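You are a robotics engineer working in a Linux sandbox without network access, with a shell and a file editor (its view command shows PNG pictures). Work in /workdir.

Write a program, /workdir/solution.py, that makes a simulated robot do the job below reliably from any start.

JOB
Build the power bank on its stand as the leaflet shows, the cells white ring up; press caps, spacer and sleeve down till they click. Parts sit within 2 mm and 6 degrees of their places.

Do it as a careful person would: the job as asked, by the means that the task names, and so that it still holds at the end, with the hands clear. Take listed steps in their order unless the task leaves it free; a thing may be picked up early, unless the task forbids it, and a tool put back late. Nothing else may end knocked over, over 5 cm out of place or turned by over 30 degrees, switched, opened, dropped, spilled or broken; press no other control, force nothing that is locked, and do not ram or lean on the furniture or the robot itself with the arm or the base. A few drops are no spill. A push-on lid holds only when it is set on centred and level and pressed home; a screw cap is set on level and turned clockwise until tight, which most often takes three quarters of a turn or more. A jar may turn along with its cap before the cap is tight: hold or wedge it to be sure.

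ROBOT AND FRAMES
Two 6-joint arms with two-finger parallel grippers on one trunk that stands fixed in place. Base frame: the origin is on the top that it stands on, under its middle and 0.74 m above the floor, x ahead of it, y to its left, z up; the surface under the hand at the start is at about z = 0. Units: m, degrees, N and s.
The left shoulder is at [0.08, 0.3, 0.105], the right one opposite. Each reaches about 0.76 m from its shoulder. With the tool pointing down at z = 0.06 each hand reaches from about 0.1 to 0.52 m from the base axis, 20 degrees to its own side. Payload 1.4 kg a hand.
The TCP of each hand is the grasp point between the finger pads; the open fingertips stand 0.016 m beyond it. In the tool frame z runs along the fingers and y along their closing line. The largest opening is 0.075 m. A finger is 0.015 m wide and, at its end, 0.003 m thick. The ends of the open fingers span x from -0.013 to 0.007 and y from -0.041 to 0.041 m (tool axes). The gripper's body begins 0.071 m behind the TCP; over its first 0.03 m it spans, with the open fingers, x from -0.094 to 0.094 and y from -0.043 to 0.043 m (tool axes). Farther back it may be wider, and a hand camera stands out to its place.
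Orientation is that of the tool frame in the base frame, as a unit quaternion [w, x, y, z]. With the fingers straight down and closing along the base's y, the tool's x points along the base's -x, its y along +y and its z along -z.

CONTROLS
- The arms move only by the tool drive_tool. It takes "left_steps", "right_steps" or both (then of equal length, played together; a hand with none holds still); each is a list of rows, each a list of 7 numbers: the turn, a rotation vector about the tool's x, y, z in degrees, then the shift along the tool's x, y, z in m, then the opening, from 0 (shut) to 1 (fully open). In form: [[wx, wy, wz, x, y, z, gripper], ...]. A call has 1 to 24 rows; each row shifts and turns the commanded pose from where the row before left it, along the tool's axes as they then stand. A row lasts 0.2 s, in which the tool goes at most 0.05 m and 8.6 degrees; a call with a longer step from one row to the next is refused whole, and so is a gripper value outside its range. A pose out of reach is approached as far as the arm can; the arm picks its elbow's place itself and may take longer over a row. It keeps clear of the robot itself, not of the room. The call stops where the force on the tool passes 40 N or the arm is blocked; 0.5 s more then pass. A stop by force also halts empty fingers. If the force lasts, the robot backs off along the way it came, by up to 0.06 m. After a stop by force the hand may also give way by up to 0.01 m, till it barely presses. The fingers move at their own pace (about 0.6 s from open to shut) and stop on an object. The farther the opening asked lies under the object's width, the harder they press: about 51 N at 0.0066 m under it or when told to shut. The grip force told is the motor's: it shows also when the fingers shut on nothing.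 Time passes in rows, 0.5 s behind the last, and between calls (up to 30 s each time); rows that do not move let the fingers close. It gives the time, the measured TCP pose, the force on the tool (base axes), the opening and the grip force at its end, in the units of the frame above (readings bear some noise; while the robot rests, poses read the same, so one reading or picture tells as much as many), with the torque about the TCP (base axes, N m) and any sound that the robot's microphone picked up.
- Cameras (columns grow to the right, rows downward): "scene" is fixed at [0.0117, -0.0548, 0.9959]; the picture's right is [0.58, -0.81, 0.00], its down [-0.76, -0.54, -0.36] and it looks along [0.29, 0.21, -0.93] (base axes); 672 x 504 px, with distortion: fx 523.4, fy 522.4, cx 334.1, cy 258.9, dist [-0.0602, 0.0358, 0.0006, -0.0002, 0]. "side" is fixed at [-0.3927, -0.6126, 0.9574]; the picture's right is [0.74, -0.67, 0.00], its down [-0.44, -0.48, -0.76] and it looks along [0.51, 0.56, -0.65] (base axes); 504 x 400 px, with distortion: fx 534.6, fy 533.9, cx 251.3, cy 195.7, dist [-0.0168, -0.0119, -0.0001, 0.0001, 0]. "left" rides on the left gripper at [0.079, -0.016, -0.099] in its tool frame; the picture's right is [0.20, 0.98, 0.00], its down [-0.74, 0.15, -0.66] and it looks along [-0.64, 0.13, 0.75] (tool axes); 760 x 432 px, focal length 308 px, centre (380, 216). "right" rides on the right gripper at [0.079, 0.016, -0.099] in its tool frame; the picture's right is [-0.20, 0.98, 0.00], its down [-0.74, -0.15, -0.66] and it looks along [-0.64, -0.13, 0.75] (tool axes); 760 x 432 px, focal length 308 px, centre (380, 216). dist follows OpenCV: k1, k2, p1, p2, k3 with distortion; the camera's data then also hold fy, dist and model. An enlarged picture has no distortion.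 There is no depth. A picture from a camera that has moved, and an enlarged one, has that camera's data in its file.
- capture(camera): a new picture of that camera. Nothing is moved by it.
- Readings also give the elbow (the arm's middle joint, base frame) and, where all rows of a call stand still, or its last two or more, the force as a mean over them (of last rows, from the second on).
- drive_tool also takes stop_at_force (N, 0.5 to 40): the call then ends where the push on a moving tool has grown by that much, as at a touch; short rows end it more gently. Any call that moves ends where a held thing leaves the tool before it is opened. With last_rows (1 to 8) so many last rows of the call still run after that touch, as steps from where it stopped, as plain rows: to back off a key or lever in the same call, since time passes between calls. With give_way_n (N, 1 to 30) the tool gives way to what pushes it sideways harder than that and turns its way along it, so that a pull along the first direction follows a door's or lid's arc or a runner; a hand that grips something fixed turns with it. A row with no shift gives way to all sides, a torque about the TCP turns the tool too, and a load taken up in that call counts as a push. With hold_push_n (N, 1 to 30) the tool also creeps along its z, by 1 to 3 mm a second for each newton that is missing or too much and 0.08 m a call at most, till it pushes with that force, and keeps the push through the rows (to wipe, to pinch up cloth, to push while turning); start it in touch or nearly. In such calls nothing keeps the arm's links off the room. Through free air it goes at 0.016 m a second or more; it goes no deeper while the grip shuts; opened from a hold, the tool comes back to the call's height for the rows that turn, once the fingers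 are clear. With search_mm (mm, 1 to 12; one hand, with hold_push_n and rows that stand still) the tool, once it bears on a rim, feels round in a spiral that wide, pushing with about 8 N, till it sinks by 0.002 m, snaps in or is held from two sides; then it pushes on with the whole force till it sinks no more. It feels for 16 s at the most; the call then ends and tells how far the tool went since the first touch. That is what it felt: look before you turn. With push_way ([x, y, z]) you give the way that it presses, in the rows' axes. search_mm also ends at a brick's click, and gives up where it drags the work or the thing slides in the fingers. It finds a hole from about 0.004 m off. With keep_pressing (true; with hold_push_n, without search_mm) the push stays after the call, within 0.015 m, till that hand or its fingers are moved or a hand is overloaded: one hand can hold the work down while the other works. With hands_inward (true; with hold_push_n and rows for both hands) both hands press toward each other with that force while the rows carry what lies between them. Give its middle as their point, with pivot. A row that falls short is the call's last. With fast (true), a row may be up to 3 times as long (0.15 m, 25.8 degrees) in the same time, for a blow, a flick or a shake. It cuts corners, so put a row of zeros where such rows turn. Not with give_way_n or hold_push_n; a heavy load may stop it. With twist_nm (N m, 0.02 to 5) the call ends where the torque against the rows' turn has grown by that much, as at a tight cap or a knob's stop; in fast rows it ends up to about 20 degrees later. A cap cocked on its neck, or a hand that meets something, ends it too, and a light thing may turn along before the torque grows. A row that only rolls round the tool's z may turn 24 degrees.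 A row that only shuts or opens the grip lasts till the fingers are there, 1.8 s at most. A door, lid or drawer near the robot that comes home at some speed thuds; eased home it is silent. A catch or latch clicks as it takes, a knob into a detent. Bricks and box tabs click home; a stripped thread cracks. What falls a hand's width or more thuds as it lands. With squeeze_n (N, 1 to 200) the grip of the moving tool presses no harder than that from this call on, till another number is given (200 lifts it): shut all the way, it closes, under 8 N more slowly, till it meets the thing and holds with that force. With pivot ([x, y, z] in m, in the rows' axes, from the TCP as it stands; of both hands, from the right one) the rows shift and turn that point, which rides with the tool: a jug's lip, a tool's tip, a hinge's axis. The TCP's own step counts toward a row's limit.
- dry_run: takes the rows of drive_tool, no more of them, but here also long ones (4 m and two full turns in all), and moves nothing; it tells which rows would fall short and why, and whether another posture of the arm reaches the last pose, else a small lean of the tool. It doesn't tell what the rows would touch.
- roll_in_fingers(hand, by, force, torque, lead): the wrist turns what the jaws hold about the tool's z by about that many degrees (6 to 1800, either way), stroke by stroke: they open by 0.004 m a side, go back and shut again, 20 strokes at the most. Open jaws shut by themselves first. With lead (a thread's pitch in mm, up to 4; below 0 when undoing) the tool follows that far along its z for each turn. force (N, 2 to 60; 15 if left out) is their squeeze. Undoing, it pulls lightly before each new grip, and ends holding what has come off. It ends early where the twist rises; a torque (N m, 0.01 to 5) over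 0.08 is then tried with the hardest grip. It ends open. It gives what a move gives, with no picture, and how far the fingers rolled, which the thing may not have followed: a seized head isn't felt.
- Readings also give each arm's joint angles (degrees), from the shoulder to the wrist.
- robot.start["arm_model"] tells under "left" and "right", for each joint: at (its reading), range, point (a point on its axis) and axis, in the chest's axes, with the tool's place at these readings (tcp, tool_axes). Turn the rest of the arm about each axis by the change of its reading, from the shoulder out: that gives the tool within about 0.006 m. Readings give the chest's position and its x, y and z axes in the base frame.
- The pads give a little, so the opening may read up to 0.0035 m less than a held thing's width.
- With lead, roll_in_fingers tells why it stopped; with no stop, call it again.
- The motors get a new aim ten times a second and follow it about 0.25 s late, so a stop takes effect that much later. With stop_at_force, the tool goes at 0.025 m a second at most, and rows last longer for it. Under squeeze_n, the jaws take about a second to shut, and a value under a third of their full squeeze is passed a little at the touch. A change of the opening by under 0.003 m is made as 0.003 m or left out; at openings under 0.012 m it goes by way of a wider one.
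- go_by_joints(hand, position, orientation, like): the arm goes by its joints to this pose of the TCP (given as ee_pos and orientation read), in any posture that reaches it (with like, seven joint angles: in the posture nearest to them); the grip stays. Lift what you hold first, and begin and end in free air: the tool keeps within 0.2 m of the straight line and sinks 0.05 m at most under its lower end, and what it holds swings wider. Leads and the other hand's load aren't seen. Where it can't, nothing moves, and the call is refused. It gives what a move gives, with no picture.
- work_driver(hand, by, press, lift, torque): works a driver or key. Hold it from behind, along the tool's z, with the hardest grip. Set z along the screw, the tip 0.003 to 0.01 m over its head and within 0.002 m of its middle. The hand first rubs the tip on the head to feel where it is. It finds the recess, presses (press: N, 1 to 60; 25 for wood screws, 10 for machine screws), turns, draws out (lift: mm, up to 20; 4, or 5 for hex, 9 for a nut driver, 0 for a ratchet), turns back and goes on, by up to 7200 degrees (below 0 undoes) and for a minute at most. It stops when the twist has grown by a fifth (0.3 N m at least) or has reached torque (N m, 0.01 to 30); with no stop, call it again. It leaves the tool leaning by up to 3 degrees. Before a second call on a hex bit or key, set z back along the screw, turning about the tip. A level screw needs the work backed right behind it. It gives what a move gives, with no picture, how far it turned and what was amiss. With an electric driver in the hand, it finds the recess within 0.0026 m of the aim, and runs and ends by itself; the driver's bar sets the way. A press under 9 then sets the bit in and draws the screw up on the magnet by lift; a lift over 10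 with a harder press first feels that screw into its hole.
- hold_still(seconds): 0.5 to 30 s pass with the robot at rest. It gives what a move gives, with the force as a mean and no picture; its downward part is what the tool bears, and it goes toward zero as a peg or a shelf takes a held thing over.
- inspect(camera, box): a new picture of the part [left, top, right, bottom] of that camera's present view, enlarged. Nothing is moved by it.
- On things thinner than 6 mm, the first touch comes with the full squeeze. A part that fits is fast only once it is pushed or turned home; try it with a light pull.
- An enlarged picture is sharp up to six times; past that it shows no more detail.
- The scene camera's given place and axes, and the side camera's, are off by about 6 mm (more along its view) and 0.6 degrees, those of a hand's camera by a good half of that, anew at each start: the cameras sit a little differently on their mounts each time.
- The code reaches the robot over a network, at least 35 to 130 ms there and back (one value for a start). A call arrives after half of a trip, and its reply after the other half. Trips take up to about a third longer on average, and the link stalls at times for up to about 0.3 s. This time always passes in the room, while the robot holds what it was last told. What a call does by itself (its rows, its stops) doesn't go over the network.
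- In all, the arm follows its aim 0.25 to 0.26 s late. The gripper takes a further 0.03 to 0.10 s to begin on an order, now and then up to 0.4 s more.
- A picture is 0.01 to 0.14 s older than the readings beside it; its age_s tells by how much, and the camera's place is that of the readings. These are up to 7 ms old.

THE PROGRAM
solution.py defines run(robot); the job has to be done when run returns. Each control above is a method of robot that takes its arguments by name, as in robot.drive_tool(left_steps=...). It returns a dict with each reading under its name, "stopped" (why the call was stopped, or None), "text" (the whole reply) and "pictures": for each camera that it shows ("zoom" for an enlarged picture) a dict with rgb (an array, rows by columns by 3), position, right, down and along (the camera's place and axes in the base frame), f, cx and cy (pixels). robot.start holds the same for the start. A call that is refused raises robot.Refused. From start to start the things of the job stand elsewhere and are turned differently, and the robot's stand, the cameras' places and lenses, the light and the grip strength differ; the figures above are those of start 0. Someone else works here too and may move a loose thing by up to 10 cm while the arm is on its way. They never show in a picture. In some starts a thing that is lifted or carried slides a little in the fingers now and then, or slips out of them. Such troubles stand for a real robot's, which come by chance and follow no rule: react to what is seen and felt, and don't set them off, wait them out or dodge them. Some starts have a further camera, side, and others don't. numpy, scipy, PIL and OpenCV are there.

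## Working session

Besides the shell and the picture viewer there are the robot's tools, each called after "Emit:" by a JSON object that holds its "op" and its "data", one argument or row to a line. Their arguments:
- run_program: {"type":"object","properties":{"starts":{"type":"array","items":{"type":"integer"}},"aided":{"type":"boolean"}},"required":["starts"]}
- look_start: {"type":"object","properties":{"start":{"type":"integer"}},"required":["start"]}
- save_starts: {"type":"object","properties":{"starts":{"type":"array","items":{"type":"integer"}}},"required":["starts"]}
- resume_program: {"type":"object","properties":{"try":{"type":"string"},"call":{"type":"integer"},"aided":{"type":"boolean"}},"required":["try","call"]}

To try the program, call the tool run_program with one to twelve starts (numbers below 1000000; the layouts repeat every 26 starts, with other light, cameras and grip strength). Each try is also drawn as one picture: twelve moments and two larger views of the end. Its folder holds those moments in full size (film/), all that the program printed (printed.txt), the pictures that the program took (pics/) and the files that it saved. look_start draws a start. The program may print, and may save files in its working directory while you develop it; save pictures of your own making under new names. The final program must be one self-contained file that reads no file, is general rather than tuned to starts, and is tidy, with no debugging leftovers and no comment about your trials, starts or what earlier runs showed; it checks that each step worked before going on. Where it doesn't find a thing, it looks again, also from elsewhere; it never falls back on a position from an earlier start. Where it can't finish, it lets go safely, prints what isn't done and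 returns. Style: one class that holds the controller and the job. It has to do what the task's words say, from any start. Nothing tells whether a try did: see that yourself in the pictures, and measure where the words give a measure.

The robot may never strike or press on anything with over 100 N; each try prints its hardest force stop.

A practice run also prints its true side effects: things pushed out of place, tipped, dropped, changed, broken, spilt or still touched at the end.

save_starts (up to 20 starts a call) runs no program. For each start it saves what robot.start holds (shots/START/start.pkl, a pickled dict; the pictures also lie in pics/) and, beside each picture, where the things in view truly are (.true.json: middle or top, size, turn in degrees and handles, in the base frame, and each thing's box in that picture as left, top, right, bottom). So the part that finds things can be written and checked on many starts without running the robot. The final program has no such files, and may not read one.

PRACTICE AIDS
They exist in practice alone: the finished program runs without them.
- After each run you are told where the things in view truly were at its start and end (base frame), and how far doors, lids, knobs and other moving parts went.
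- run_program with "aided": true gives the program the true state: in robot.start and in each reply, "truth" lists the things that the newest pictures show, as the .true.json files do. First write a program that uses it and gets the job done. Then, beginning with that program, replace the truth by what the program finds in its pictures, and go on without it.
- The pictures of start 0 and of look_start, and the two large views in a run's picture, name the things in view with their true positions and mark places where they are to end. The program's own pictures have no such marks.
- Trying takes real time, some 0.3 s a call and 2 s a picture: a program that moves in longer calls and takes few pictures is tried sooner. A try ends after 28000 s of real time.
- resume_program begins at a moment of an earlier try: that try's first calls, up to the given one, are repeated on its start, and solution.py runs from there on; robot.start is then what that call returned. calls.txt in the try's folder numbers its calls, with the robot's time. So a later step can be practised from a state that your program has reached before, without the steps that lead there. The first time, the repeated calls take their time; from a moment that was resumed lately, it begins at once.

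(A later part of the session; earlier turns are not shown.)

View /workdir/runs/039_start5/film.png

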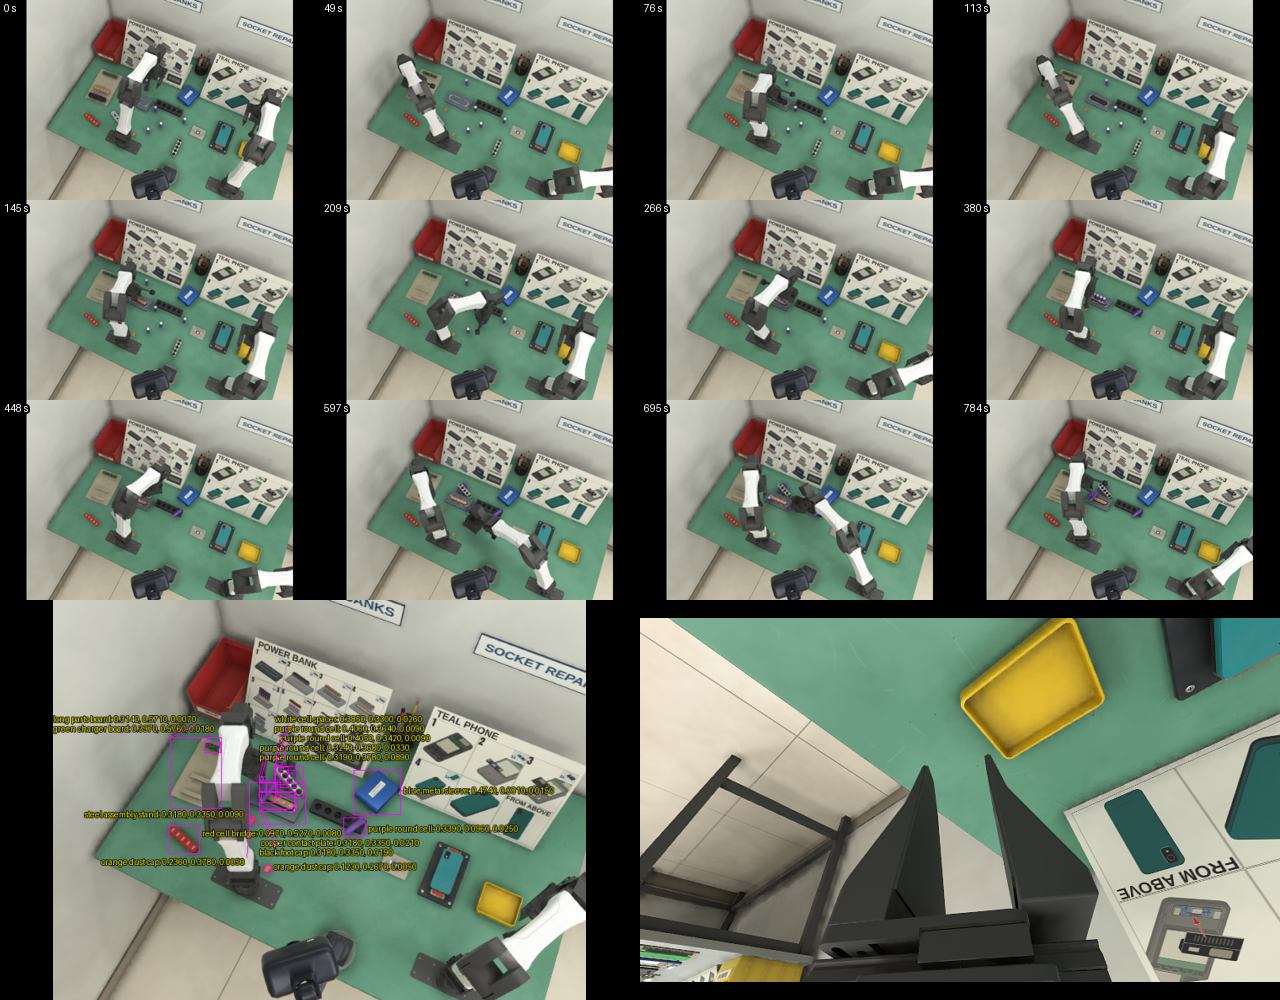

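```bash
cd /workdir; wc -l src/*.py; cat src/a_geom.py src/b_arm.py
```

```text
  129 src/a_geom.py
   69 src/b_arm.py
   50 src/c_shapes.py
  295 src/d_vision.py
   85 src/e_room.py
  142 src/f_job.py
  512 src/g_class.py
  140 src/h_plan.py
  390 src/i_handle.py
 1812 total
"""Builds the power bank on its stand with two soft, camera-guided arms."""
import itertools
from types import SimpleNamespace as Record

import cv2
import numpy as np
from scipy.linalg import block_diag
from scipy.ndimage import binary_opening, distance_transform_edt, grey_opening, map_coordinates
from scipy.spatial import ConvexHull
from scipy.spatial.transform import Rotation

MM = 1e-3
DEG = np.pi / 180
EX, EY, EZ = np.eye(3)


# ---------------------------------------------------------------- rigid motions

def rot(v):
    """Rotation matrix of a rotation vector."""
    return cv2.Rodrigues(np.asarray(v, float))[0]


def rotvec(R):
    return Rotation.from_matrix(R).as_rotvec()


def frame(R=None, p=None):
    X = np.eye(4)
    if R is not None:
        X[:3, :3] = R
    if p is not None:
        X[:3, 3] = p
    return X


def shift(x=0.0, y=0.0, z=0.0):
    return frame(p=(x, y, z))


def turn(axis, angle):
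    return frame(rot(axis * angle))


def flat(x, y, z, yaw):
    return frame(rot(EZ * yaw), (x, y, z))


def inv(X):
    return frame(X[:3, :3].T, -X[:3, :3].T @ X[:3, 3])


def apply(X, points):
    return np.asarray(points) @ X[:3, :3].T + X[:3, 3]


def nudge(X, d):
    """X shifted by d[:3] and turned by d[3:], both along its own axes."""
    return X @ frame(rot(d[3:]), d[:3])


def offset(A, B):
    """The d for which nudge(A, d) is B."""
    D = inv(A) @ B
    return np.r_[D[:3, 3], rotvec(D[:3, :3])]


def adjoint(X):
    """Carries a small shift and turn from the axes of X to those that X is given in."""
    R, p = X[:3, :3], X[:3, 3]
    return np.block([[R, np.cross(p, R.T).T], [np.zeros((3, 3)), R]])


def spread(*sigma):
    """Covariance of a pose from three shifts in mm and three turns in degrees."""
    return np.diag(np.multiply(sigma, [MM] * 3 + [DEG] * 3) ** 2)


def yaw_of(X):
    return np.arctan2(X[1, 0], X[0, 0])


def tilt_of(X):
    return np.arccos(np.clip(X[2, 2], -1, 1))


def unit(v):
    return v / np.maximum(np.linalg.norm(v, axis=-1, keepdims=True), 1e-12)


# ---------------------------------------------------------------- shapes (given in mm)

def rounded(length, width, radius, z, x=0.0, y=0.0, steps=4):
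    """Level outline of a rectangle with rounded corners."""
    points = []
    for k, (sx, sy) in enumerate(((1, 1), (-1, 1), (-1, -1), (1, -1))):
        a = (k + np.linspace(0, 1, steps + 1)) * np.pi / 2
        points.append(np.c_[x + sx * (length / 2 - radius) + radius * np.cos(a),
                            y + sy * (width / 2 - radius) + radius * np.sin(a), np.full(len(a), z)])
    return np.vstack(points) * MM


def disc(radius, z, x=0.0, y=0.0, steps=20, phase=0.0):
    a = (np.arange(steps) + phase) * 2 * np.pi / steps
    return np.c_[x + radius * np.cos(a), y + radius * np.sin(a), np.full(steps, z)] * MM


def slab(length, width, radius, z0, z1, bevel=0.0, x=0.0, y=0.0, steps=4):
    """Corner points of an upright prism whose upper and lower edges are bevelled."""
    rings = [(0, z0 + bevel), (0, z1 - bevel)]
    if bevel:
        rings += [(0.3 * bevel, z0 + 0.3 * bevel), (0.3 * bevel, z1 - 0.3 * bevel), (bevel, z0), (bevel, z1)]
    return np.vstack([rounded(length - 2 * d, width - 2 * d, max(radius - d, 0.01), z, x, y, steps)
                      for d, z in rings])


def planes(points):
    """Bounding planes (outward normal, offset) of the convex hull of the points."""
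    return np.unique(ConvexHull(points).equations.round(5), axis=0)


def hidden(eye, points, bounds, margin):
    """Which points lie behind or in a convex body, grown by the margin, as seen from the eye."""
    start = bounds[:, :3] @ eye + bounds[:, 3] - margin
    rate = (points - eye) @ bounds[:, :3].T
    t = -start / np.where(np.abs(rate) < 1e-12, 1e-12, rate)
    enter = np.where(rate < 0, t, 0).max(axis=1)
    leave = np.where(rate >= 0, t, 1).min(axis=1)
    return enter < np.minimum(leave, 1)


# ---------------------------------------------------------------- the arms

UPPER_ARM, FOREARM, WRIST_LINK = 0.264, np.array([0.245, 0.0, 0.06]), 0.074
SHOULDER = np.array([0.02, 0.0, 0.1051])
WRIST_TO_TCP, WRIST_MOTOR = np.array([0.044, 0.0, 0.1662]), np.array([0.0, 0.0, 0.05])
TOOL_AT_ZERO = np.array([[0.0, 0.0, 1.0], [0.0, 1.0, 0.0], [-1.0, 0.0, 0.0]])
BASES = {'left': np.array([0.06, 0.3, 0.0]), 'right': np.array([0.06, -0.3, 0.0])}
LIMITS = np.array([[-145, -86, -84, -87, -86, -116], [145, 115, 82, 87, 86, 116]]) * DEG


def about(axis, angle):
    """Rotation matrices about the x (0), y (1) or z (2) axis for an array of angles."""
    R = np.zeros(np.shape(angle) + (3, 3))
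    i, j = (axis + 1) % 3, (axis + 2) % 3
    R[..., axis, axis] = 1
    R[..., i, i] = R[..., j, j] = np.cos(angle)
    R[..., j, i] = np.sin(angle)
    R[..., i, j] = -R[..., j, i]
    return R


def chain(base, q):
    """Tool poses and the shoulder, elbow, forearm end, wrist and wrist motor points for arrays of joint angles."""
    q = np.asarray(q)
    R = about(2, q[..., 0])
    joints = [base + R @ SHOULDER]
    for k, link in ((1, EZ * UPPER_ARM), (2, FOREARM), (3, EX * WRIST_LINK)):
        R = R @ about(1, q[..., k])
        joints.append(joints[-1] + R @ link)
    joints.append(joints[-1] + R @ WRIST_MOTOR)
    R = R @ about(2, q[..., 4]) @ about(0, q[..., 5]) @ TOOL_AT_ZERO
    X = np.zeros(q.shape[:-1] + (4, 4))
    X[..., :3, :3], X[..., :3, 3], X[..., 3, 3] = R, joints[3] + R @ WRIST_TO_TCP, 1
    return X, np.stack(joints, -2)


def forward(base, q):
    return chain(base, q)[0]


def inverse(base, X):
    """Joint angles (elbow up) for arrays of tool poses; NaN where the arm is too short."""
    R = X[..., :3, :3]
    w = X[..., :3, 3] - R @ WRIST_TO_TCP - base
    q1 = np.arctan2(w[..., 1], w[..., 0])
    M = about(2, -q1) @ R @ TOOL_AT_ZERO.T
    pitch = np.arctan2(-M[..., 2, 0], M[..., 0, 0])
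    a = np.hypot(w[..., 0], w[..., 1]) - WRIST_LINK * np.cos(pitch) - SHOULDER[0]
    b = w[..., 2] + WRIST_LINK * np.sin(pitch) - SHOULDER[2]
    fore = np.linalg.norm(FOREARM)
    c = (a * a + b * b - UPPER_ARM ** 2 - fore ** 2) / (2 * UPPER_ARM * fore)
    bend = np.arccos(np.where(np.abs(c) < 0.98, c, np.nan))
    q2 = np.arctan2(a, b) - np.arctan2(fore * np.sin(bend), UPPER_ARM + fore * np.cos(bend))
    q3 = bend - np.arctan2(FOREARM[0], FOREARM[2])
    return np.stack([q1, q2, q3, pitch - q2 - q3, np.arcsin(np.clip(M[..., 1, 0], -1, 1)),
                     np.arctan2(-M[..., 1, 2], M[..., 1, 1])], -1)


def slack(q):
    """Distance of the joint angles from their nearest limit; negative where they are out of reach."""
    return np.nan_to_num(np.minimum(q - LIMITS[0], LIMITS[1] - q).min(-1), nan=-1.0)


def jacobian(base, q):
    """Motion of the tool along and about its own axes for each joint."""
    X = forward(base, np.vstack([q, q + 1e-5 * np.eye(6)]))
    return np.array([offset(X[0], Y) for Y in X[1:]]).T / 1e-5
```

```bash
cd /workdir; cat src/c_shapes.py src/d_vision.py
```

```text
# ---------------------------------------------------------------- the parts

def model(bodies, loops=()):
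    """A thing as convex bodies and level loops on the first of them. Each comes with the colour
    weights under which its inside is brighter than its surroundings (None: its outline is unused)."""
    corners = np.vstack([points for points, _ in bodies])
    return Record(bodies=bodies, loops=loops, bounds=[planes(points) for points, _ in bodies],
                  corners=corners[ConvexHull(corners).vertices], low=corners.min(0), high=corners.max(0))


def jaws(width):
    """Both fingers and the gripper's body in the tool's axes."""
    tip = [(5.8, 0, 16), (-4.6, 0, 16), (7, 1.7, 15.4), (6.8, 2.73, 15), (-4.6, 2, 15.4),
           (5, 0, -3), (-21.3, 0, -3), (6.8, 5.9, -3), (-19, 4, -3)]
    root = [(7.5, 0, -2), (-21, 0, -2), (7.5, 6.5, -2), (-21, 6.5, -2), (-55, 0, -32),
            (7.5, 0, -57), (-95, 0, -45), (-95, 30, -45), (7.5, 31, -45), (7.5, 31, -57)]
    return model([((np.array(points) * MM + EY * (width / 2 + 0.18 * MM)) * [1, side, 1], weights)
                  for points, weights in ((tip, DARK), (root, None)) for side in (1, -1)] +
                 [(slab(104, 90, 1, -80, -56, x=-43, steps=1), None)])


DARK, LIGHT = (-0.25, -0.45, -0.3), (0.7, -0.1, 0.4)
ROW = np.arange(-2, 3) * 21.0
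PINS, PORTS = (-47.0, 47.0), (-26.0, 26.0)
MODELS = {
    'stand': model([(slab(150.1, 80.1, 5.4, 13.4, 13.8), (-0.1, -0.9, 1))],
                   [(rounded(121, 37.4, 16.4, 17), (0.5, 0.5, 0)), (rounded(114.8, 30.8, 13.1, 16.5), (-0.5, -0.5, 0))]),
    'holder': model([(slab(167.4, 43, 3, 0, 16), DARK)], [(disc(11, 16, x, steps=8, phase=0.5), DARK) for x in ROW * 32 / 21]),
    'foot cap': model([(np.vstack([slab(113.4, 29.4, 12.6, 0, 4.5, 0.6), slab(109.6, 26, 11, 5, 9.8, 0.3)]),
                        (-0.4, -0.4, -0.2))]),
    'plate': model([(slab(105.2, 21.4, 8.8, 0, 1.2), (1, -0.6, -0.4))] +
                   [(np.vstack([disc(5.8, 1.2, x), disc(5.2, 3, x)]), (-0.9, 0.1, 0.8)) for x in ROW]),
    'spacer': model([(slab(106.2, 22.2, 8.9, 0, 22, 0.25, steps=3), LIGHT)],
                    [(disc(9.8, 22, x, steps=12, phase=0.5), DARK) for x in ROW]),
    'cell': model([(np.vstack([disc(8.7, 0), disc(9.2, 0.5), disc(9.2, 63.4), disc(8.9, 63.8)]), (0.5, -1, 0.6)),
                   (np.vstack([disc(4.1, 64), disc(4.1, 65)]), None)], [(disc(7.33, 64.2), (0, 1, 0))]),
    'bridge': model([(slab(109.6, 25.4, 10.7, 0, 10.3, 1), (1, -1, 0))],
                    [(rounded(6.2, 12.2, 1, 10.4, x), (0, 0.5, 0.5)) for x in ROW]),
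    'board': model([(slab(101.8, 18.5, 5.8, 0, 1.6), (-1, 0.7, -0.2))] +
                   [(slab(14.2, 6.6, 0.3, 1.6, 10.2, 0, x, steps=1), (1, -0.8, 0)) for x in PORTS],
                   [(disc(1.85, 1.6, x), (1, -0.6, 0)) for x in PINS]),
    'sleeve': model([(slab(113.4, 29.4, 12.6, 0, 86), (-0.4, -0.6, 1))] +
                    [(slab(60.4, 0.1, 0.01, 35.7, 54, y=y, steps=1), (0.6, 0, -0.6)) for y in (-14.65, 14.65)],
                    [(rounded(111, 27, 11.4, z), (0.3, 0, -1)) for z in (0, 86)]),
    'top cap': model([(slab(113.4, 29.4, 12.6, 3.2, 7, 0.45), LIGHT), (slab(109.6, 26, 11, 0, 3.2), None)],
                     [(rounded(15.4, 7.4, 0.1, 7, x, steps=1), DARK) for x in PORTS] + [(disc(4.5, 7.5), DARK)]),
    'dust cap': model([(slab(20, 12, 2.6, 5, 9, 0.4), (1, -0.4, -0.6)), (slab(13.7, 6, 0.5, 0, 5), (1, -0.4, -0.6))]),
}


# ---------------------------------------------------------------- pictures

TABLE_COLOUR = np.array([85.0, 125.0, 104.0], np.float32)


def table_gain(rgb):
    """Gains that bring the green table top to its usual colour; None where it doesn't show."""
    r, g, b = (pixels := rgb[::4, ::4].reshape(-1, 3).astype(np.float32)).T
    table = pixels[(g > 1.3 * r) & (g > 1.06 * b) & (b > 1.05 * r) & (g < 2.6 * r) & (g > 40) & (g < 250)]
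    if len(table) < 0.04 * len(pixels):
        return None
    lit = table[table[:, 1] >= np.median(table[:, 1])]
    return TABLE_COLOUR / np.median(lit, axis=0)


def camera_pose(picture):
    axes = np.c_[picture['right'], picture['down'], picture['along']]
    return frame(Rotation.from_matrix(axes).as_matrix(), picture['position'])


def pixels(view, points):
    """Where points in the camera's axes lie in the view."""
    return points[..., :2] / np.maximum(points[..., 2:], 1e-3) * view.f + view.centre


def rays(view, where):
    where = (np.asarray(where, float) - view.centre) / view.f
    return np.concatenate([where, np.ones_like(where[..., :1])], -1)


def inside(view, where, border=0):
    height, width = view.image.shape[:2]
    return np.all((where >= border) & (where <= [width - 1 - border, height - 1 - border]), -1)


def sample(image, where):
    where = np.asarray(where, np.float32)
    return cv2.remap(image, where[..., 0], where[..., 1], cv2.INTER_LINEAR, borderMode=cv2.BORDER_REPLICATE)


def shrunk(view, factor):
    if factor <= 1:
        return view
    image = cv2.resize(view.image, None, fx=1 / factor, fy=1 / factor, interpolation=cv2.INTER_AREA)
    return Record(image=image, f=view.f / factor, centre=(view.centre + 0.5) / factor - 0.5)


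def cropped(view, where, margin):
    low = np.maximum(where.min(0) - margin, 0).astype(int)
    high = (where.max(0) + margin).astype(int)
    return Record(image=view.image[low[1]:high[1], low[0]:high[0]], f=view.f, centre=view.centre - low)


def outline(view, X, shape, step, blockers=()):
    """Points on the edges that the shape shows from pose X in the camera's axes, about a step of pixels
    apart, with their outward normals in the picture, their colour weights and the share that is in sight.
    Blockers are (pose in the camera's axes, model, margin)."""
    eye = inv(X)[:3, 3]
    lines = [(points, weights, k, True) for k, (points, weights) in enumerate(shape.bodies) if weights]
    lines += [(points, weights, 0, False) for points, weights in shape.loops
              if (eye[2] > points[0, 2]) == (points[0, 2] > 0)]
    found = []
    for points, weights, owner, hull in lines:
        seen = apply(X, points)
        where = pixels(view, seen)
        a = cv2.convexHull(where.astype(np.float32), returnPoints=False)[:, 0] if hull else np.arange(len(points))
        b = np.roll(a, -1)
        along = where[b] - where[a]
        length = np.linalg.norm(along, axis=1) + 1e-9
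        count = int(np.clip(length.sum() / step, 10, 400))
        run = (np.arange(count) + 0.5) * length.sum() / count
        k = np.searchsorted(np.cumsum(length), run)
        t = 1 + (run - np.cumsum(length)[k]) / length[k]
        t = (t * seen[a[k], 2] / (t * seen[a[k], 2] + (1 - t) * seen[b[k], 2]))[:, None]
        sense = np.sign(np.sum(where[a, 0] * where[b, 1] - where[a, 1] * where[b, 0]))
        found.append(np.c_[points[a[k]] * (1 - t) + points[b[k]] * t, sense * unit(along[k])[:, ::-1] * [1, -1],
                           np.tile(weights, (count, 1)), np.full(count, owner)])
    found = np.vstack(found)
    points, owner = found[:, :3], found[:, 8]
    shown = np.ones(len(points), bool)
    for k, bounds in enumerate(shape.bounds):
        shown &= (owner == k) | ~hidden(eye, points + unit(eye - points) * MM, bounds, 0.15 * MM)
    seen = apply(X, points)
    clear = shown & inside(view, pixels(view, seen), 4) & (seen[:, 2] > 0.02)
    for Y, other, margin in blockers:
        ends = apply(inv(Y), seen - unit(seen) * (2.5 * margin + 0.5 * MM))
        for bounds in other.bounds:
            clear &= ~hidden(inv(Y)[:3, 3], ends, bounds, margin)
    found = found[clear]
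    return found[:, :3], found[:, 3:5], found[:, 5:8], clear.sum() / max(shown.sum(), 1)


def edge_offsets(view, where, normals, weights, reach):
    """How far along each normal the best edge of the wanted colour lies, and whether there is one."""
    steps = np.arange(-reach - 3, reach + 4)
    line = where[:, None] + steps[None, :, None] * normals[:, None]
    aside = 1.5 * (normals[:, ::-1] * [-1, 1])[:, None]
    profile = np.einsum('ijk,ik->ij', sum(sample(view.image, line + k * aside) for k in (-1, 0, 1)) / 3, weights)
    fall = (profile[:, :-4] + 2 * profile[:, 1:-3] - 2 * profile[:, 3:-1] - profile[:, 4:]) / 6
    steps = steps[3:-3]
    peak = (fall[:, 1:-1] >= fall[:, :-2]) & (fall[:, 1:-1] >= fall[:, 2:])
    score = np.where(peak, fall[:, 1:-1] * np.exp(-0.5 * (steps / (0.8 * reach)) ** 2), -1)
    i, j = np.arange(len(where)), score.argmax(1)
    before, best, after = fall[i, j], fall[i, j + 1], fall[i, j + 2]
    fine = np.clip(0.5 * (before - after) / np.minimum(before - 2 * best + after, -1e-6), -0.5, 0.5)
    return steps[j] + fine, (score[i, j] > 0) & (best > 3)


def pixel_rates(view, X, points, normals):
    """How far edge points move along their normals in the picture as the pose is nudged."""
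    seen = apply(X, points)
    g = np.c_[normals, -np.sum(normals * seen[:, :2], 1) / seen[:, 2]] * view.f / seen[:, 2:] @ X[:3, :3]
    return np.c_[g, np.cross(points, g)]


def rough_pose(view, X, shape, prior, blockers):
    """The best match of the outline among poses that the prior allows, and the step of that search in pixels."""
    middle = (shape.low + shape.high) / 2
    rates = pixel_rates(view, X, np.tile(middle, (2, 1)), np.eye(2))
    scatter = rates @ prior @ rates.T
    reach = min(3 * np.sqrt(np.linalg.eigvalsh(scatter)[-1]) + 3, 300)
    factor = max(1.0, reach / 18)
    small = shrunk(view, factor)
    smooth = cv2.GaussianBlur(small.image, (0, 0), 0.9)
    slopes = [cv2.Sobel(smooth, -1, 1, 0) / -8, cv2.Sobel(smooth, -1, 0, 1) / -8]
    span = np.arange(-round(reach / factor), round(reach / factor) + 1)
    moves = np.stack(np.meshgrid(span, span), -1).reshape(-1, 2)
    unlikely = 0.02 * np.sum(moves @ np.linalg.inv(scatter / factor ** 2 + np.eye(2)) * moves, 1)
    toward = unit(X[:3, :3].T @ apply(X, middle))
    radius = (shape.high - shape.low)[:2].max() / 2 * small.f / X[2, 3]

    def tries(sigma):
        count = min(int(2.5 * sigma * radius / 2 + 0.5), 5)
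        return np.linspace(-2.5 * sigma, 2.5 * sigma, 2 * count + 1) if count else [0.0]

    best = (-np.inf, X, moves[0] * 0)
    variances, axes = np.linalg.eigh(prior[3:, 3:])
    for angle, scale in itertools.product(tries(np.sqrt(variances[-1])),
                                          tries(np.sqrt(toward @ prior[:3, :3] @ toward) / X[2, 3])):
        Y = nudge(X, np.r_[toward * scale * X[2, 3], axes[:, -1] * angle])
        points, normals, weights, _ = outline(small, Y, shape, max(2, radius / 9), blockers)
        if len(points) < 6:
            continue
        where = pixels(small, apply(Y, points))[:, None] + moves
        score = np.zeros(len(moves))
        for w in np.unique(weights, axis=0):
            these = np.all(weights == w, 1)
            fall = sum(sample(slope @ w.astype(np.float32), where[these]) * normals[these, k, None]
                       for k, slope in enumerate(slopes))
            score += np.clip(fall, -3, 6).sum(0)
        score = score / len(points) - unlikely
        if score.max() > best[0]:
            best = (score.max(), Y, moves[score.argmax()])
    _, Y, move = best
    ray = unit(apply(Y, middle))
    swing = frame(rot(np.cross(ray, unit(rays(small, pixels(small, ray) + move)))))
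    d = offset(X, Y) + prior @ rates.T @ np.linalg.solve(scatter + 1e-3 * np.eye(2), move * factor)
    Z = nudge(X, d)
    Z[:3, 3] += unit(apply(swing @ Y, middle)) * np.linalg.norm(apply(Z, middle)) - apply(Z, middle)
    return Z, factor


def fit_pose(view, X, shape, prior, blockers=()):
    """Fits the shape's edges to the view, starting from the expected pose X with its covariance.
    Gives the pose, the information that the picture holds about it, its pull against the expectation,
    the matched share of the edges in sight, and the share that is in sight; None where next to nothing is."""
    points, normals, _, _ = outline(view, X, shape, 12, blockers)
    if len(points) < 5:
        return None
    rates = pixel_rates(view, X, points, normals)
    reach = 2.5 * np.sqrt(np.sum(rates @ prior * rates, 1).mean())
    view = cropped(view, pixels(view, apply(X, shape.corners)), 3 * reach + 20)
    Y = X
    if reach > 9:
        Y, factor = rough_pose(view, X, shape, prior, blockers)
        reach = 4 * factor
    stiffness = np.linalg.inv(prior)
    for reach in (max(reach, 4), max(reach / 1.5, 4), max(reach / 2.5, 3), max(reach / 4, 3), 3):
        level = shrunk(view, reach / 7)
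        reach = int(round(min(reach, 7)))
        points, normals, weights, share = outline(level, Y, shape, 4, blockers)
        if len(points) < 8:
            return None
        where = pixels(level, apply(Y, points))
        offsets, good = edge_offsets(level, where, normals, weights, reach)
        goal = where + offsets[:, None] * normals
        for _ in range(3):
            miss = np.sum((goal - pixels(level, apply(Y, points))) * normals, 1)
            rates = pixel_rates(level, Y, points, normals)
            w = good / (1 + (miss / (0.35 * reach)) ** 2) ** 2 * min(1.0, 60 / len(points))
            information = rates.T @ (rates * w[:, None])
            Y = nudge(Y, np.linalg.solve(information + stiffness, rates.T @ (w * miss) + stiffness @ offset(Y, X)))
    close = max(1.2, 0.3 * MM * view.f / Y[2, 3])
    return Record(pose=Y, information=information, pull=stiffness @ offset(X, Y),
                  match=np.mean(good & (np.abs(miss) < close)), share=share, count=len(points))


def mosaic(whole, tiles, zoom):
    """One undistorted view from enlarged pictures of the same camera, evened out in brightness."""
    height, width = np.multiply(whole['rgb'].shape[:2], zoom)
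    view = Record(image=np.zeros((height, width, 3), np.float32), f=whole['f'] * zoom,
                  centre=np.array([whole['cx'], whole['cy']]) * zoom - 0.5)
    gain = table_gain(whole['rgb'])
    gain = np.ones(3) if gain is None else gain
    for tile in tiles:
        k = view.f / tile['f']
        move = np.c_[np.eye(2) * k, view.centre - k * (np.array([tile['cx'], tile['cy']]) - 0.5)]
        rgb = tile['rgb'].astype(np.float32)
        same = cv2.warpAffine(whole['rgb'], np.c_[np.eye(2) * zoom / k, (0.5 * (zoom - 1) - move[:, 2]) / k],
                              rgb.shape[1::-1], borderMode=cv2.BORDER_REPLICATE)
        rgb *= (gain * np.median((same[::6, ::6] + 1.0) / (rgb[::6, ::6] + 1.0))).astype(np.float32)
        cv2.warpAffine(rgb, move, (int(width), int(height)), view.image, borderMode=cv2.BORDER_TRANSPARENT)
    return view


# ---------------------------------------------------------------- finding things

# Ranges of log(red / green), log(blue / green) and brightness.
COLOURS = {
    'table': ((-0.56, -0.24), (-0.3, -0.09), (35, 255)),
    'card': ((0.03, 0.24), (-0.33, -0.1), (45, 230)),
    'stand': ((-0.17, -0.035), (0.02, 0.16), (50, 170)),
    'holder': ((-0.12, 0.12), (-0.12, 0.12), (0, 80)),
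    'foot cap': ((-0.2, 0.2), (-0.25, 0.2), (0, 62)),
    'plate': ((0.26, 0.65), (-0.55, -0.17), (60, 400)),
    'spacer': ((-0.1, 0.09), (-0.14, 0.02), (105, 400)),
    'cell': ((0.05, 0.8), (0.35, 1.3), (35, 400)),
    'bridge': ((0.8, 2.5), (-0.45, 0.25), (55, 400)),
    'board': ((-1.3, -0.45), (-0.7, -0.31), (35, 200)),
    'sleeve': ((-1.6, -0.25), (0.17, 1.0), (25, 400)),
    'top cap': ((-0.07, 0.05), (-0.045, 0.06), (100, 400)),
    'dust cap': ((0.42, 1.0), (-1.6, -0.65), (70, 400)),
}
BENCH = np.array([[-0.1, -0.62], [0.64, 0.82]])


def coloured(view, *names):
    """Mask of the pixels that have one of the named colours."""
    if not hasattr(view, 'tints'):
        r, g, b = cv2.split(cv2.GaussianBlur(view.image, (0, 0), 0.8) + 1)
        view.tints = cv2.merge([np.log(r / g), np.log(b / g), np.maximum(np.maximum(r, g), b)])
    return np.any([cv2.inRange(view.tints, *np.transpose(COLOURS[name])) for name in names], 0)


def lookup(view, mask, points):
    """The mask's value at points given in the camera's axes; 0 outside the view."""
    scale = view.f / np.maximum(points[..., 2], 1e-3)
    u, v = (np.rint(points[..., k] * scale + view.centre[k]).astype(int) for k in (0, 1))
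    within = (u >= 0) & (v >= 0) & (u < mask.shape[1]) & (v < mask.shape[0]) & (points[..., 2] > 0.02)
    return within & mask[v * within, u * within]


def likely_places(view, eye, kind, rest, count):
    """Places at which the resting thing's colour fills its outline and the bench shows round it, best first."""
    to_camera = inv(eye)
    corners = apply(rest, MODELS[kind].corners)
    low, high = corners.min(0), corners.max(0)
    size = (high - low)[:2] / 2
    heights = (0.8 * high[2], 0.45 * high[2]) if high[2] > 0.04 else (high[2],)
    scale = view.f / max(eye[2, 3], 0.1)
    kernel = cv2.getStructuringElement(cv2.MORPH_ELLIPSE, (2 * int(scale * min(0.013, size.min() * 1.15)) + 1,) * 2)
    ground, tinted = coloured(view, 'table', 'card'), coloured(view, kind)
    if kind == 'cell':  # from above, little but its white top shows
        own = (cv2.dilate(tinted.astype(np.uint8), kernel) > 0) & ~ground
    else:
        speck = np.ones((1, 1) if kind == 'spacer' else (2, 2), np.uint8)
        own = cv2.morphologyEx(cv2.morphologyEx(tinted.astype(np.uint8), cv2.MORPH_OPEN, speck), cv2.MORPH_CLOSE, kernel) > 0
    way = rays(view, np.argwhere(own[::2, ::2])[:, ::-1] * 2) @ eye[:3, :3].T
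    way = way[way[:, 2] < -0.1]
    pitch = np.clip(size.min() / 3, 3 * MM, 7 * MM)
    spots = np.rint((eye[:2, 3] + way[:, :2] * (heights[0] - eye[2, 3]) / way[:, 2:]) / pitch)
    spots = np.unique(spots @ [1, 1j]) * pitch
    spots = np.c_[spots.real, spots.imag, np.zeros(len(spots))]
    spots = spots[np.all((spots[:, :2] > BENCH[0]) & (spots[:, :2] < BENCH[1]), 1)]
    square = np.stack(np.meshgrid(np.linspace(-0.85, 0.85, 6), np.linspace(-0.7, 0.7, 3)), -1).reshape(-1, 2)
    border = np.array([(x, y) for x in np.linspace(-1, 1, 5) for y in (-1, 0, 1) if max(abs(x), abs(y)) == 1])
    within = np.vstack([np.c_[square * size, np.full(len(square), z)] for z in heights])
    around = [np.c_[border * (size + 7 * MM), np.full(len(border), z)] for z in (low[2], high[2])]
    yaws = np.arange(0, np.pi, 10 * DEG) if size.max() > 1.2 * size.min() else np.zeros(1)
    scores = np.zeros((len(spots), len(yaws)))
    middles = apply(to_camera, spots)[:, None].astype(np.float32)
    for k, yaw in enumerate(yaws):
        R = to_camera[:3, :3] @ rot(EZ * yaw)
        clear = np.any([lookup(view, ground, middles + ring @ R.T) for ring in around], 0).mean(1)
        some = clear > 0.3
        spill = np.all([lookup(view, tinted, middles[some] + ring @ R.T) for ring in around], 0).mean(1)
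        scores[some, k] = (lookup(view, own, middles[some] + within @ R.T).mean(1) - spill) * (0.3 + 0.7 * clear[some])
    places = []
    while len(places) < count and scores.size and scores.max() > 0.3:
        i, k = np.unravel_index(scores.argmax(), scores.shape)
        places.append(flat(*spots[i], yaws[k]))
        scores[np.linalg.norm(spots - spots[i], axis=1) < max(size.max(), 0.017)] = 0
    return places
```

```bash
cd /workdir; cat src/e_room.py src/f_job.py
```

```text
# ---------------------------------------------------------------- the room

GRID = 6 * MM
LEVELS = np.arange(0, 0.34, 0.01)
COLUMNS = np.stack(np.meshgrid(*(np.arange(a, b, GRID) for a, b in BENCH.T), indexing='ij'), -1)
FEET = np.dstack([COLUMNS, np.zeros(COLUMNS.shape[:2])])
FIXTURES = [(shift(), 0.05, 0.03), (shift(), 0.025, 1.0)] + [(frame(p=base), 0.055, 0.4) for base in BASES.values()]
ARM_BALLS = np.array([(0.45, 0.55, 0, 0, 0, 0.04), (0, 1, 0, 0, 0, 0.05), (0, 0.75, 0.25, 0, 0, 0.04), (0, 0.5, 0.5, 0, 0, 0.04),
                      (0, 0.25, 0.75, 0, 0, 0.04), (0, 0, 1, 0, 0, 0.045), (0, 0, 0, 0, 1, 0.048)])
ROUGH_HAND = np.array([(0, 0, -10, 45, 0), (-15, 0, -60, 55, 0), (-65, 0, -60, 55, 0), (65, 0, -95, 35, 0),
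                       (-44, 0, -125, 35, 0), (-44, 0, -185, 42, 0)]) * MM
HAND_CORNERS = np.array([(x, y, z) for x, w, z in ((97, 25, -88), (-95, 45, -45), (7, 45, -55), (-80, 20, -200))
                         for y in (-w, w)]) * MM


def free_heights(view, eye, ground):
    """For each column of the bench, the lowest level through which the view sees bare ground."""
    to_camera = inv(eye)
    feet = apply(to_camera, FEET).astype(np.float32)
    heights = np.full(COLUMNS.shape[:2], np.inf)
    for z in LEVELS[LEVELS < eye[2, 3] - 0.03][::-1]:
        heights[lookup(view, ground, feet + (z * to_camera[:3, 2]).astype(np.float32))] = z
    return heights


def distance_field(heights):
    """Distances to whatever stands on the bench. What no view looks through is taken to lean back
    like the leaflets; a row in which no table shows is a wall."""
    heights = heights.copy()
    x, y = COLUMNS[..., 0], COLUMNS[..., 1]
    bare = heights == 0
    far_edge = np.where(bare, x, -np.inf).max(0)
    behind = np.maximum(x - np.maximum(grey_opening(far_edge, 25), 0.42), 0)
    heights = np.minimum(heights, np.maximum(0.03 + 2.2 * behind, np.where(x < 0.4, 0.06, 0.13 * (x < far_edge))))
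    heights[(x < 0) | (np.min([np.hypot(*(COLUMNS - X[:2, 3]).T).T for X, _, _ in FIXTURES], 0) < 0.1)] = 0
    heights[y > y[:, bare.sum(0) > 10].max() + GRID] = np.inf
    across = np.stack([cv2.distanceTransform((heights <= z).astype(np.uint8), cv2.DIST_L2, 5) for z in LEVELS], -1)
    across = np.minimum(across, 100) * GRID
    return np.stack([np.hypot(across, np.maximum(z - LEVELS - 0.005, 0)).min(-1) for z in LEVELS], -1) - np.maximum(
        heights[..., None].clip(0, 1) - LEVELS, 0) / 3


def room_distance(field, points):
    where = np.concatenate([(points[..., :2] - BENCH[0]) / GRID, points[..., 2:] / LEVELS[1]], -1)
    return map_coordinates(field, np.moveaxis(where, -1, 0), order=1, mode='nearest')


def prism_distance(X, half, height, points):
    """Signed distance of points from an upright prism with round ends that stands at pose X."""
    p = apply(inv(X), points)
    radius = min(half[1], 0.013) if half[0] > half[1] else half[1]
    a, b = np.abs(p[..., 0]) - half[0] + radius, np.abs(p[..., 1]) - half[1] + radius
    side = np.hypot(np.maximum(a, 0), np.maximum(b, 0)) + np.minimum(np.maximum(a, b), 0) - radius
    up = np.abs(p[..., 2] - height / 2) - height / 2
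    return np.hypot(np.maximum(side, 0), np.maximum(up, 0)) + np.minimum(np.maximum(side, up), 0)


def hand_balls(width):
    """Balls (x, y, z, radius, room to spare) that cover the gripper, in the tool's axes."""
    finger = [(x, y, z, r, spare) for xs, y, z, r, spare in (
        ((-3, 4), 1.4, 14.5, 1.5, 0), ((-11, -3, 5), 2, 6, 2, 0), ((-18, -7, 4), 3, -3, 3, 0),
        ((-29, -14, 1), 6, -16, 6, 1), ((-45, -24, -3), 11, -32, 11, 3), ((-80, -45, -8), 14, -50, 14, 4)) for x in xs]
    finger = np.array(finger) * MM + [0, width / 2, 0, 0, 0]
    body = [(x, y, -64, 18, 5) for x in (-77, -44, -11) for y in (-27, 0, 27)]
    body += [(79, -12, -99, 20, 5), (79, 12, -99, 20, 5), (50, 0, -90, 16, 5), (20, 0, -85, 16, 5),
             (-44, 0, -100, 30, 6), (-44, 0, -135, 30, 6), (-44, 0, -166, 36, 8), (-44, 0, -200, 36, 8)]
    return np.vstack([finger, finger * [1, -1, 1, 1, 1], np.array(body) * MM])


def load_balls(X, shape):
    """Balls on the surface of a held thing."""
    counts = np.ceil((shape.high - shape.low) / 0.028).astype(int) + 1
    r = 2 * MM
    points = list(itertools.product(*(np.linspace(a + r, b - r, n) for a, b, n in zip(shape.low, shape.high, counts))))
    return np.c_[apply(X, points), np.full(len(points), r), np.zeros(len(points))]


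def arm_balls(base, q, carried):
    """Centres, radii and wanted spare room of the balls that the tool carries and of those on the arm."""
    X, joints = chain(base, q)
    centres = carried[:, :3] @ np.swapaxes(X[..., :3, :3], -1, -2) + X[..., None, :3, 3]
    return (np.concatenate([centres, ARM_BALLS[:, :5] @ joints], -2), np.r_[carried[:, 3], ARM_BALLS[:, 5]],
            np.r_[carried[:, 4], np.full(len(ARM_BALLS), 0.01)])


# ---------------------------------------------------------------- the job

DOWN = turn(EY, np.pi)
FLIPS = np.array([np.eye(4), turn(EZ, np.pi)])
TIP = 16 * MM


def resting(kind, axis, degrees):
    """The pose of a part that lies on the table, turned over about the axis, with its middle over the origin."""
    over = turn(axis, degrees * DEG)
    corners = apply(over, MODELS[kind].corners)
    return shift(*-(corners.min(0) + corners.max(0))[:2] / 2, -corners[:, 2].min()) @ over


def grips(tips, leans=range(-30, 41, 10), bite=0.0, spin=0):
    """Tool poses in a part's axes, with the fingertips at the given heights (mm). The fingers close across
    the part turned by spin, and lean about a point that is a bite behind their tips (degrees)."""
    return [flat(0, 0, (z + max(bite, 4 * abs(np.sin(lean * DEG)))) * MM, spin * DEG) @ turn(EY, -lean * DEG) @ DOWN
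            @ shift(z=bite * MM - TIP) for z in tips for lean in leans]


def span(shape, grip):
    """How wide a shape is between the fingers."""
    return np.ptp(shape.corners @ grip[:3, 1])


def part(kind, seats=(), lead=0, sink=0, holds=(), squeeze=0, guides=(), press=None, waits=0.0, tumbles=()):
    """A part's data, lengths in mm. Seats: x and z on the stand. Lead: how high over its seat it first meets
    its place. Sink: how far it then goes in by the shoulder alone. Holds: its grips. Guides: the parts that show
    its place. Press: 'held', or the height and the gap at which the fingertips press it home. Waits: the height
    at which it is laid out. Tumbles: the turns after which it also lies still."""
    shape = MODELS[kind]
    return Record(kind=kind, seats=[shift(x * MM, 0, z * MM) for x, z in seats], lead=lead * MM, sink=sink * MM,
                  grips=np.array(holds), width=max((span(shape, grip) for grip in holds), default=0), squeeze=squeeze,
                  guides=guides, press=press, waits=shift(z=waits * MM), thin=shape.high[2] < 0.02,
                  rests=[np.eye(4)] + [resting(kind, *tumble) for tumble in tumbles])


PARTS = {p.kind: p for p in (
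    part('stand'),
    part('holder'),
    part('foot cap', [(0, 14)], 4.5, 1.5, grips([2.6]), 20, ('stand',), (5, 0), waits=13),
    part('plate', [(0, 19)], 7.5, 1, grips([-0.6]), 15, ('stand',), waits=13),
    part('spacer', [(0, 21)], 6, 4, grips([10]), 30, ('stand',), 'held'),
    part('cell', [(x, 22) for x in ROW], 21, 6, grips([50], range(-100, 101, 10), 6), 25, ('spacer', 'stand', 'cell'),
         tumbles=[(EY, 90)]),
    part('bridge', [(0, 79.5)], 7.5, 6, grips([3.5]), 25, ('spacer', 'stand', 'cell'), waits=2.5),
    part('board', [(0, 89.8)], 4.7, 2, grips([-1]), 15, ('bridge', 'stand'), waits=13),
    part('sleeve', [(0, 19)], 71, 6, grips([60, 46, 32]), 30, ('bridge', 'stand', 'board'), 'held', tumbles=[(EX, 90)]),
    part('top cap', [(0, 101.5)], 4, 2, grips([3.8]), 20, ('sleeve', 'stand'), (7, 14)),
    part('dust cap', [(x, 103.5) for x in PORTS], 5, 3,
         grips([5]) + grips([5], range(-60, 61, 10), spin=90) + grips([2.5], (-150, -135, -120, 120, 135, 150), spin=90),
         15, ('top cap', 'sleeve'), (9, 0), tumbles=[(EX, 59), (EX, 90), (EX, 180)]))}
SKEWS = np.array([shift(z=TIP) @ turn(EX, a * DEG) @ shift(z=-TIP) for a in (0, -35, 35)])
SEARCH_ORDER = ['stand', 'plate', 'sleeve', 'top cap', 'bridge', 'board', 'spacer', 'holder', 'foot cap',
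                *['dust cap'] * 2, *['cell'] * 5]

# The sleeve is too wide to be gripped as it lies. One finger dips into an open end, under the upper wall,
# and tips it up about its far edge till the wall is in line with the fingers and can be pinched.
ENDS = np.array([np.eye(4), shift(z=86 * MM) @ turn(EY, np.pi)])
RIM, FAR_EDGE, BITE = shift(0, 14.1 * MM, 86 * MM), shift(y=-14.7 * MM), 20 * MM
DIPS = np.array([28, 35, 42]) * DEG
PINCHES = np.array([shift(x * MM, 0, -BITE) @ turn(EY, lean * DEG) @ DOWN @ flip @ shift(z=-TIP)
                    for x in (-22, 0, 22) for lean in range(-45, 46, 15) for flip in FLIPS])


def hooking(dip, share):
    """In the lying sleeve's axes: where a pinch is counted from, when that share of the tipping is done."""
    tipped = FAR_EDGE @ turn(EX, -share * dip) @ inv(FAR_EDGE)
    return tipped @ RIM @ turn(EX, (share - 1) * dip) @ shift(y=(1 - share) * BITE * np.tan(dip) / 2)


BEFORE, HOOKED, TIPPED = (np.array([hooking(dip, share) @ shift(z=back) @ PINCHES for dip in DIPS])
                          for share, back in ((0, BITE + 14 * MM), (0, 0), (1, 0)))
HOOK_COSTS = np.array([[-6], [-4], [4]]) + (PINCHES[:, 0, 3] / 0.025) ** 2

SIGNS = {'left': np.array([-1, 1, 1, 1, 1, -1]), 'right': np.array([1, 1, 1, 1, -1, 1])}
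FRICTION = np.array([0.4, 1.0, 0.75, 0.55, 0.45, 0.35]) * DEG
SCATTER = np.array([0.1, 0.2, 0.27, 0.15, 0.08, 0.13]) * DEG
BACK = np.array([1.3, 1.5, 1.8, 1.5, 1.3, 1.5]) * DEG
OFFSETS = np.array([1.6, 0.8, 1.0, 3, 2, 3.5]) * DEG
DRIFT = np.array([0.15, 0.35, 0.2, 0.2, 0.15, 0.15]) * DEG
PLAY = 0.1 * DEG
STILL, SLIP = np.zeros((6, 6)), spread(4, 0.1, 4, 0.5, 7, 0.3)
SHOVE = spread(6, 6, 0.1, 0.1, 0.1, 3)
LOOKOUTS = ((60, 60), (-45, 60), (60, -45), (0, 0), (-80, 30), (30, -80))
STEP, STEP_TURN = 0.045, 8 * DEG


def symmetries(kind, X):
    """The turns about its own axis after which a thing at pose X looks the same and can be gripped."""
    if X[2, 2] < 0.7:
        return FLIPS[:1] if kind == 'sleeve' else FLIPS
    return np.array([turn(EZ, a * DEG) for a in range(0, 360, 15)]) if kind == 'cell' else FLIPS


def depth_of(X, shape, grip):
    """How far the fingertips reach down beside a thing at pose X."""
    return apply(X, shape.corners)[:, 2].max() - apply(X @ grip, EZ * TIP)[2] + 5 * MM * np.sin(tilt_of(X @ grip @ DOWN))


def lever(shape):
    """How far from its middle a part's fit is felt."""
    return min(1.8 * (shape.high[0] - shape.high[1]), 0.048)


def sideways(miss, shape):
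    """How far a miss puts the worse end of a part aside."""
    return np.hypot(miss[0], abs(miss[1]) + lever(shape) * abs(miss[5]))


def excess(amount, scale):
    return (np.maximum(amount, 0) / scale) ** 2


def eased(count):
    return (1 - np.cos(np.arange(1, count + 1) * np.pi / count)) / 2


def best_turns(rates, miss):
    """The joint turns, the shoulder's left out, that promise the least miss when their own scatter is counted."""
    options = []
    for chosen in itertools.product((0, 1), (0,), (0, 1), (0, 1), (0, 1), (0, 1)):
        A = rates * chosen
        turns = -np.linalg.solve(A.T @ A + 20 * np.eye(6), A.T @ miss)
        if any(chosen):
            options.append((np.sum((miss + A @ turns) ** 2) + 0.4 * np.sum((A * SCATTER) ** 2), turns * chosen))
    return min(options, key=lambda option: option[0])[1]


def level_spread(X, *sigma):
    """A spread along the base's axes, carried into those of the pose X."""
    A = adjoint(frame(X[:3, :3].T))
    return A @ spread(*sigma) @ A.T


def finger_spread(X, cov):
    """A spread about the fingertips along the tool's axes, carried into those of a thing held at pose X."""
    A = adjoint(inv(X) @ shift(z=TIP - 4 * MM))
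    return A @ cov @ A.T
```

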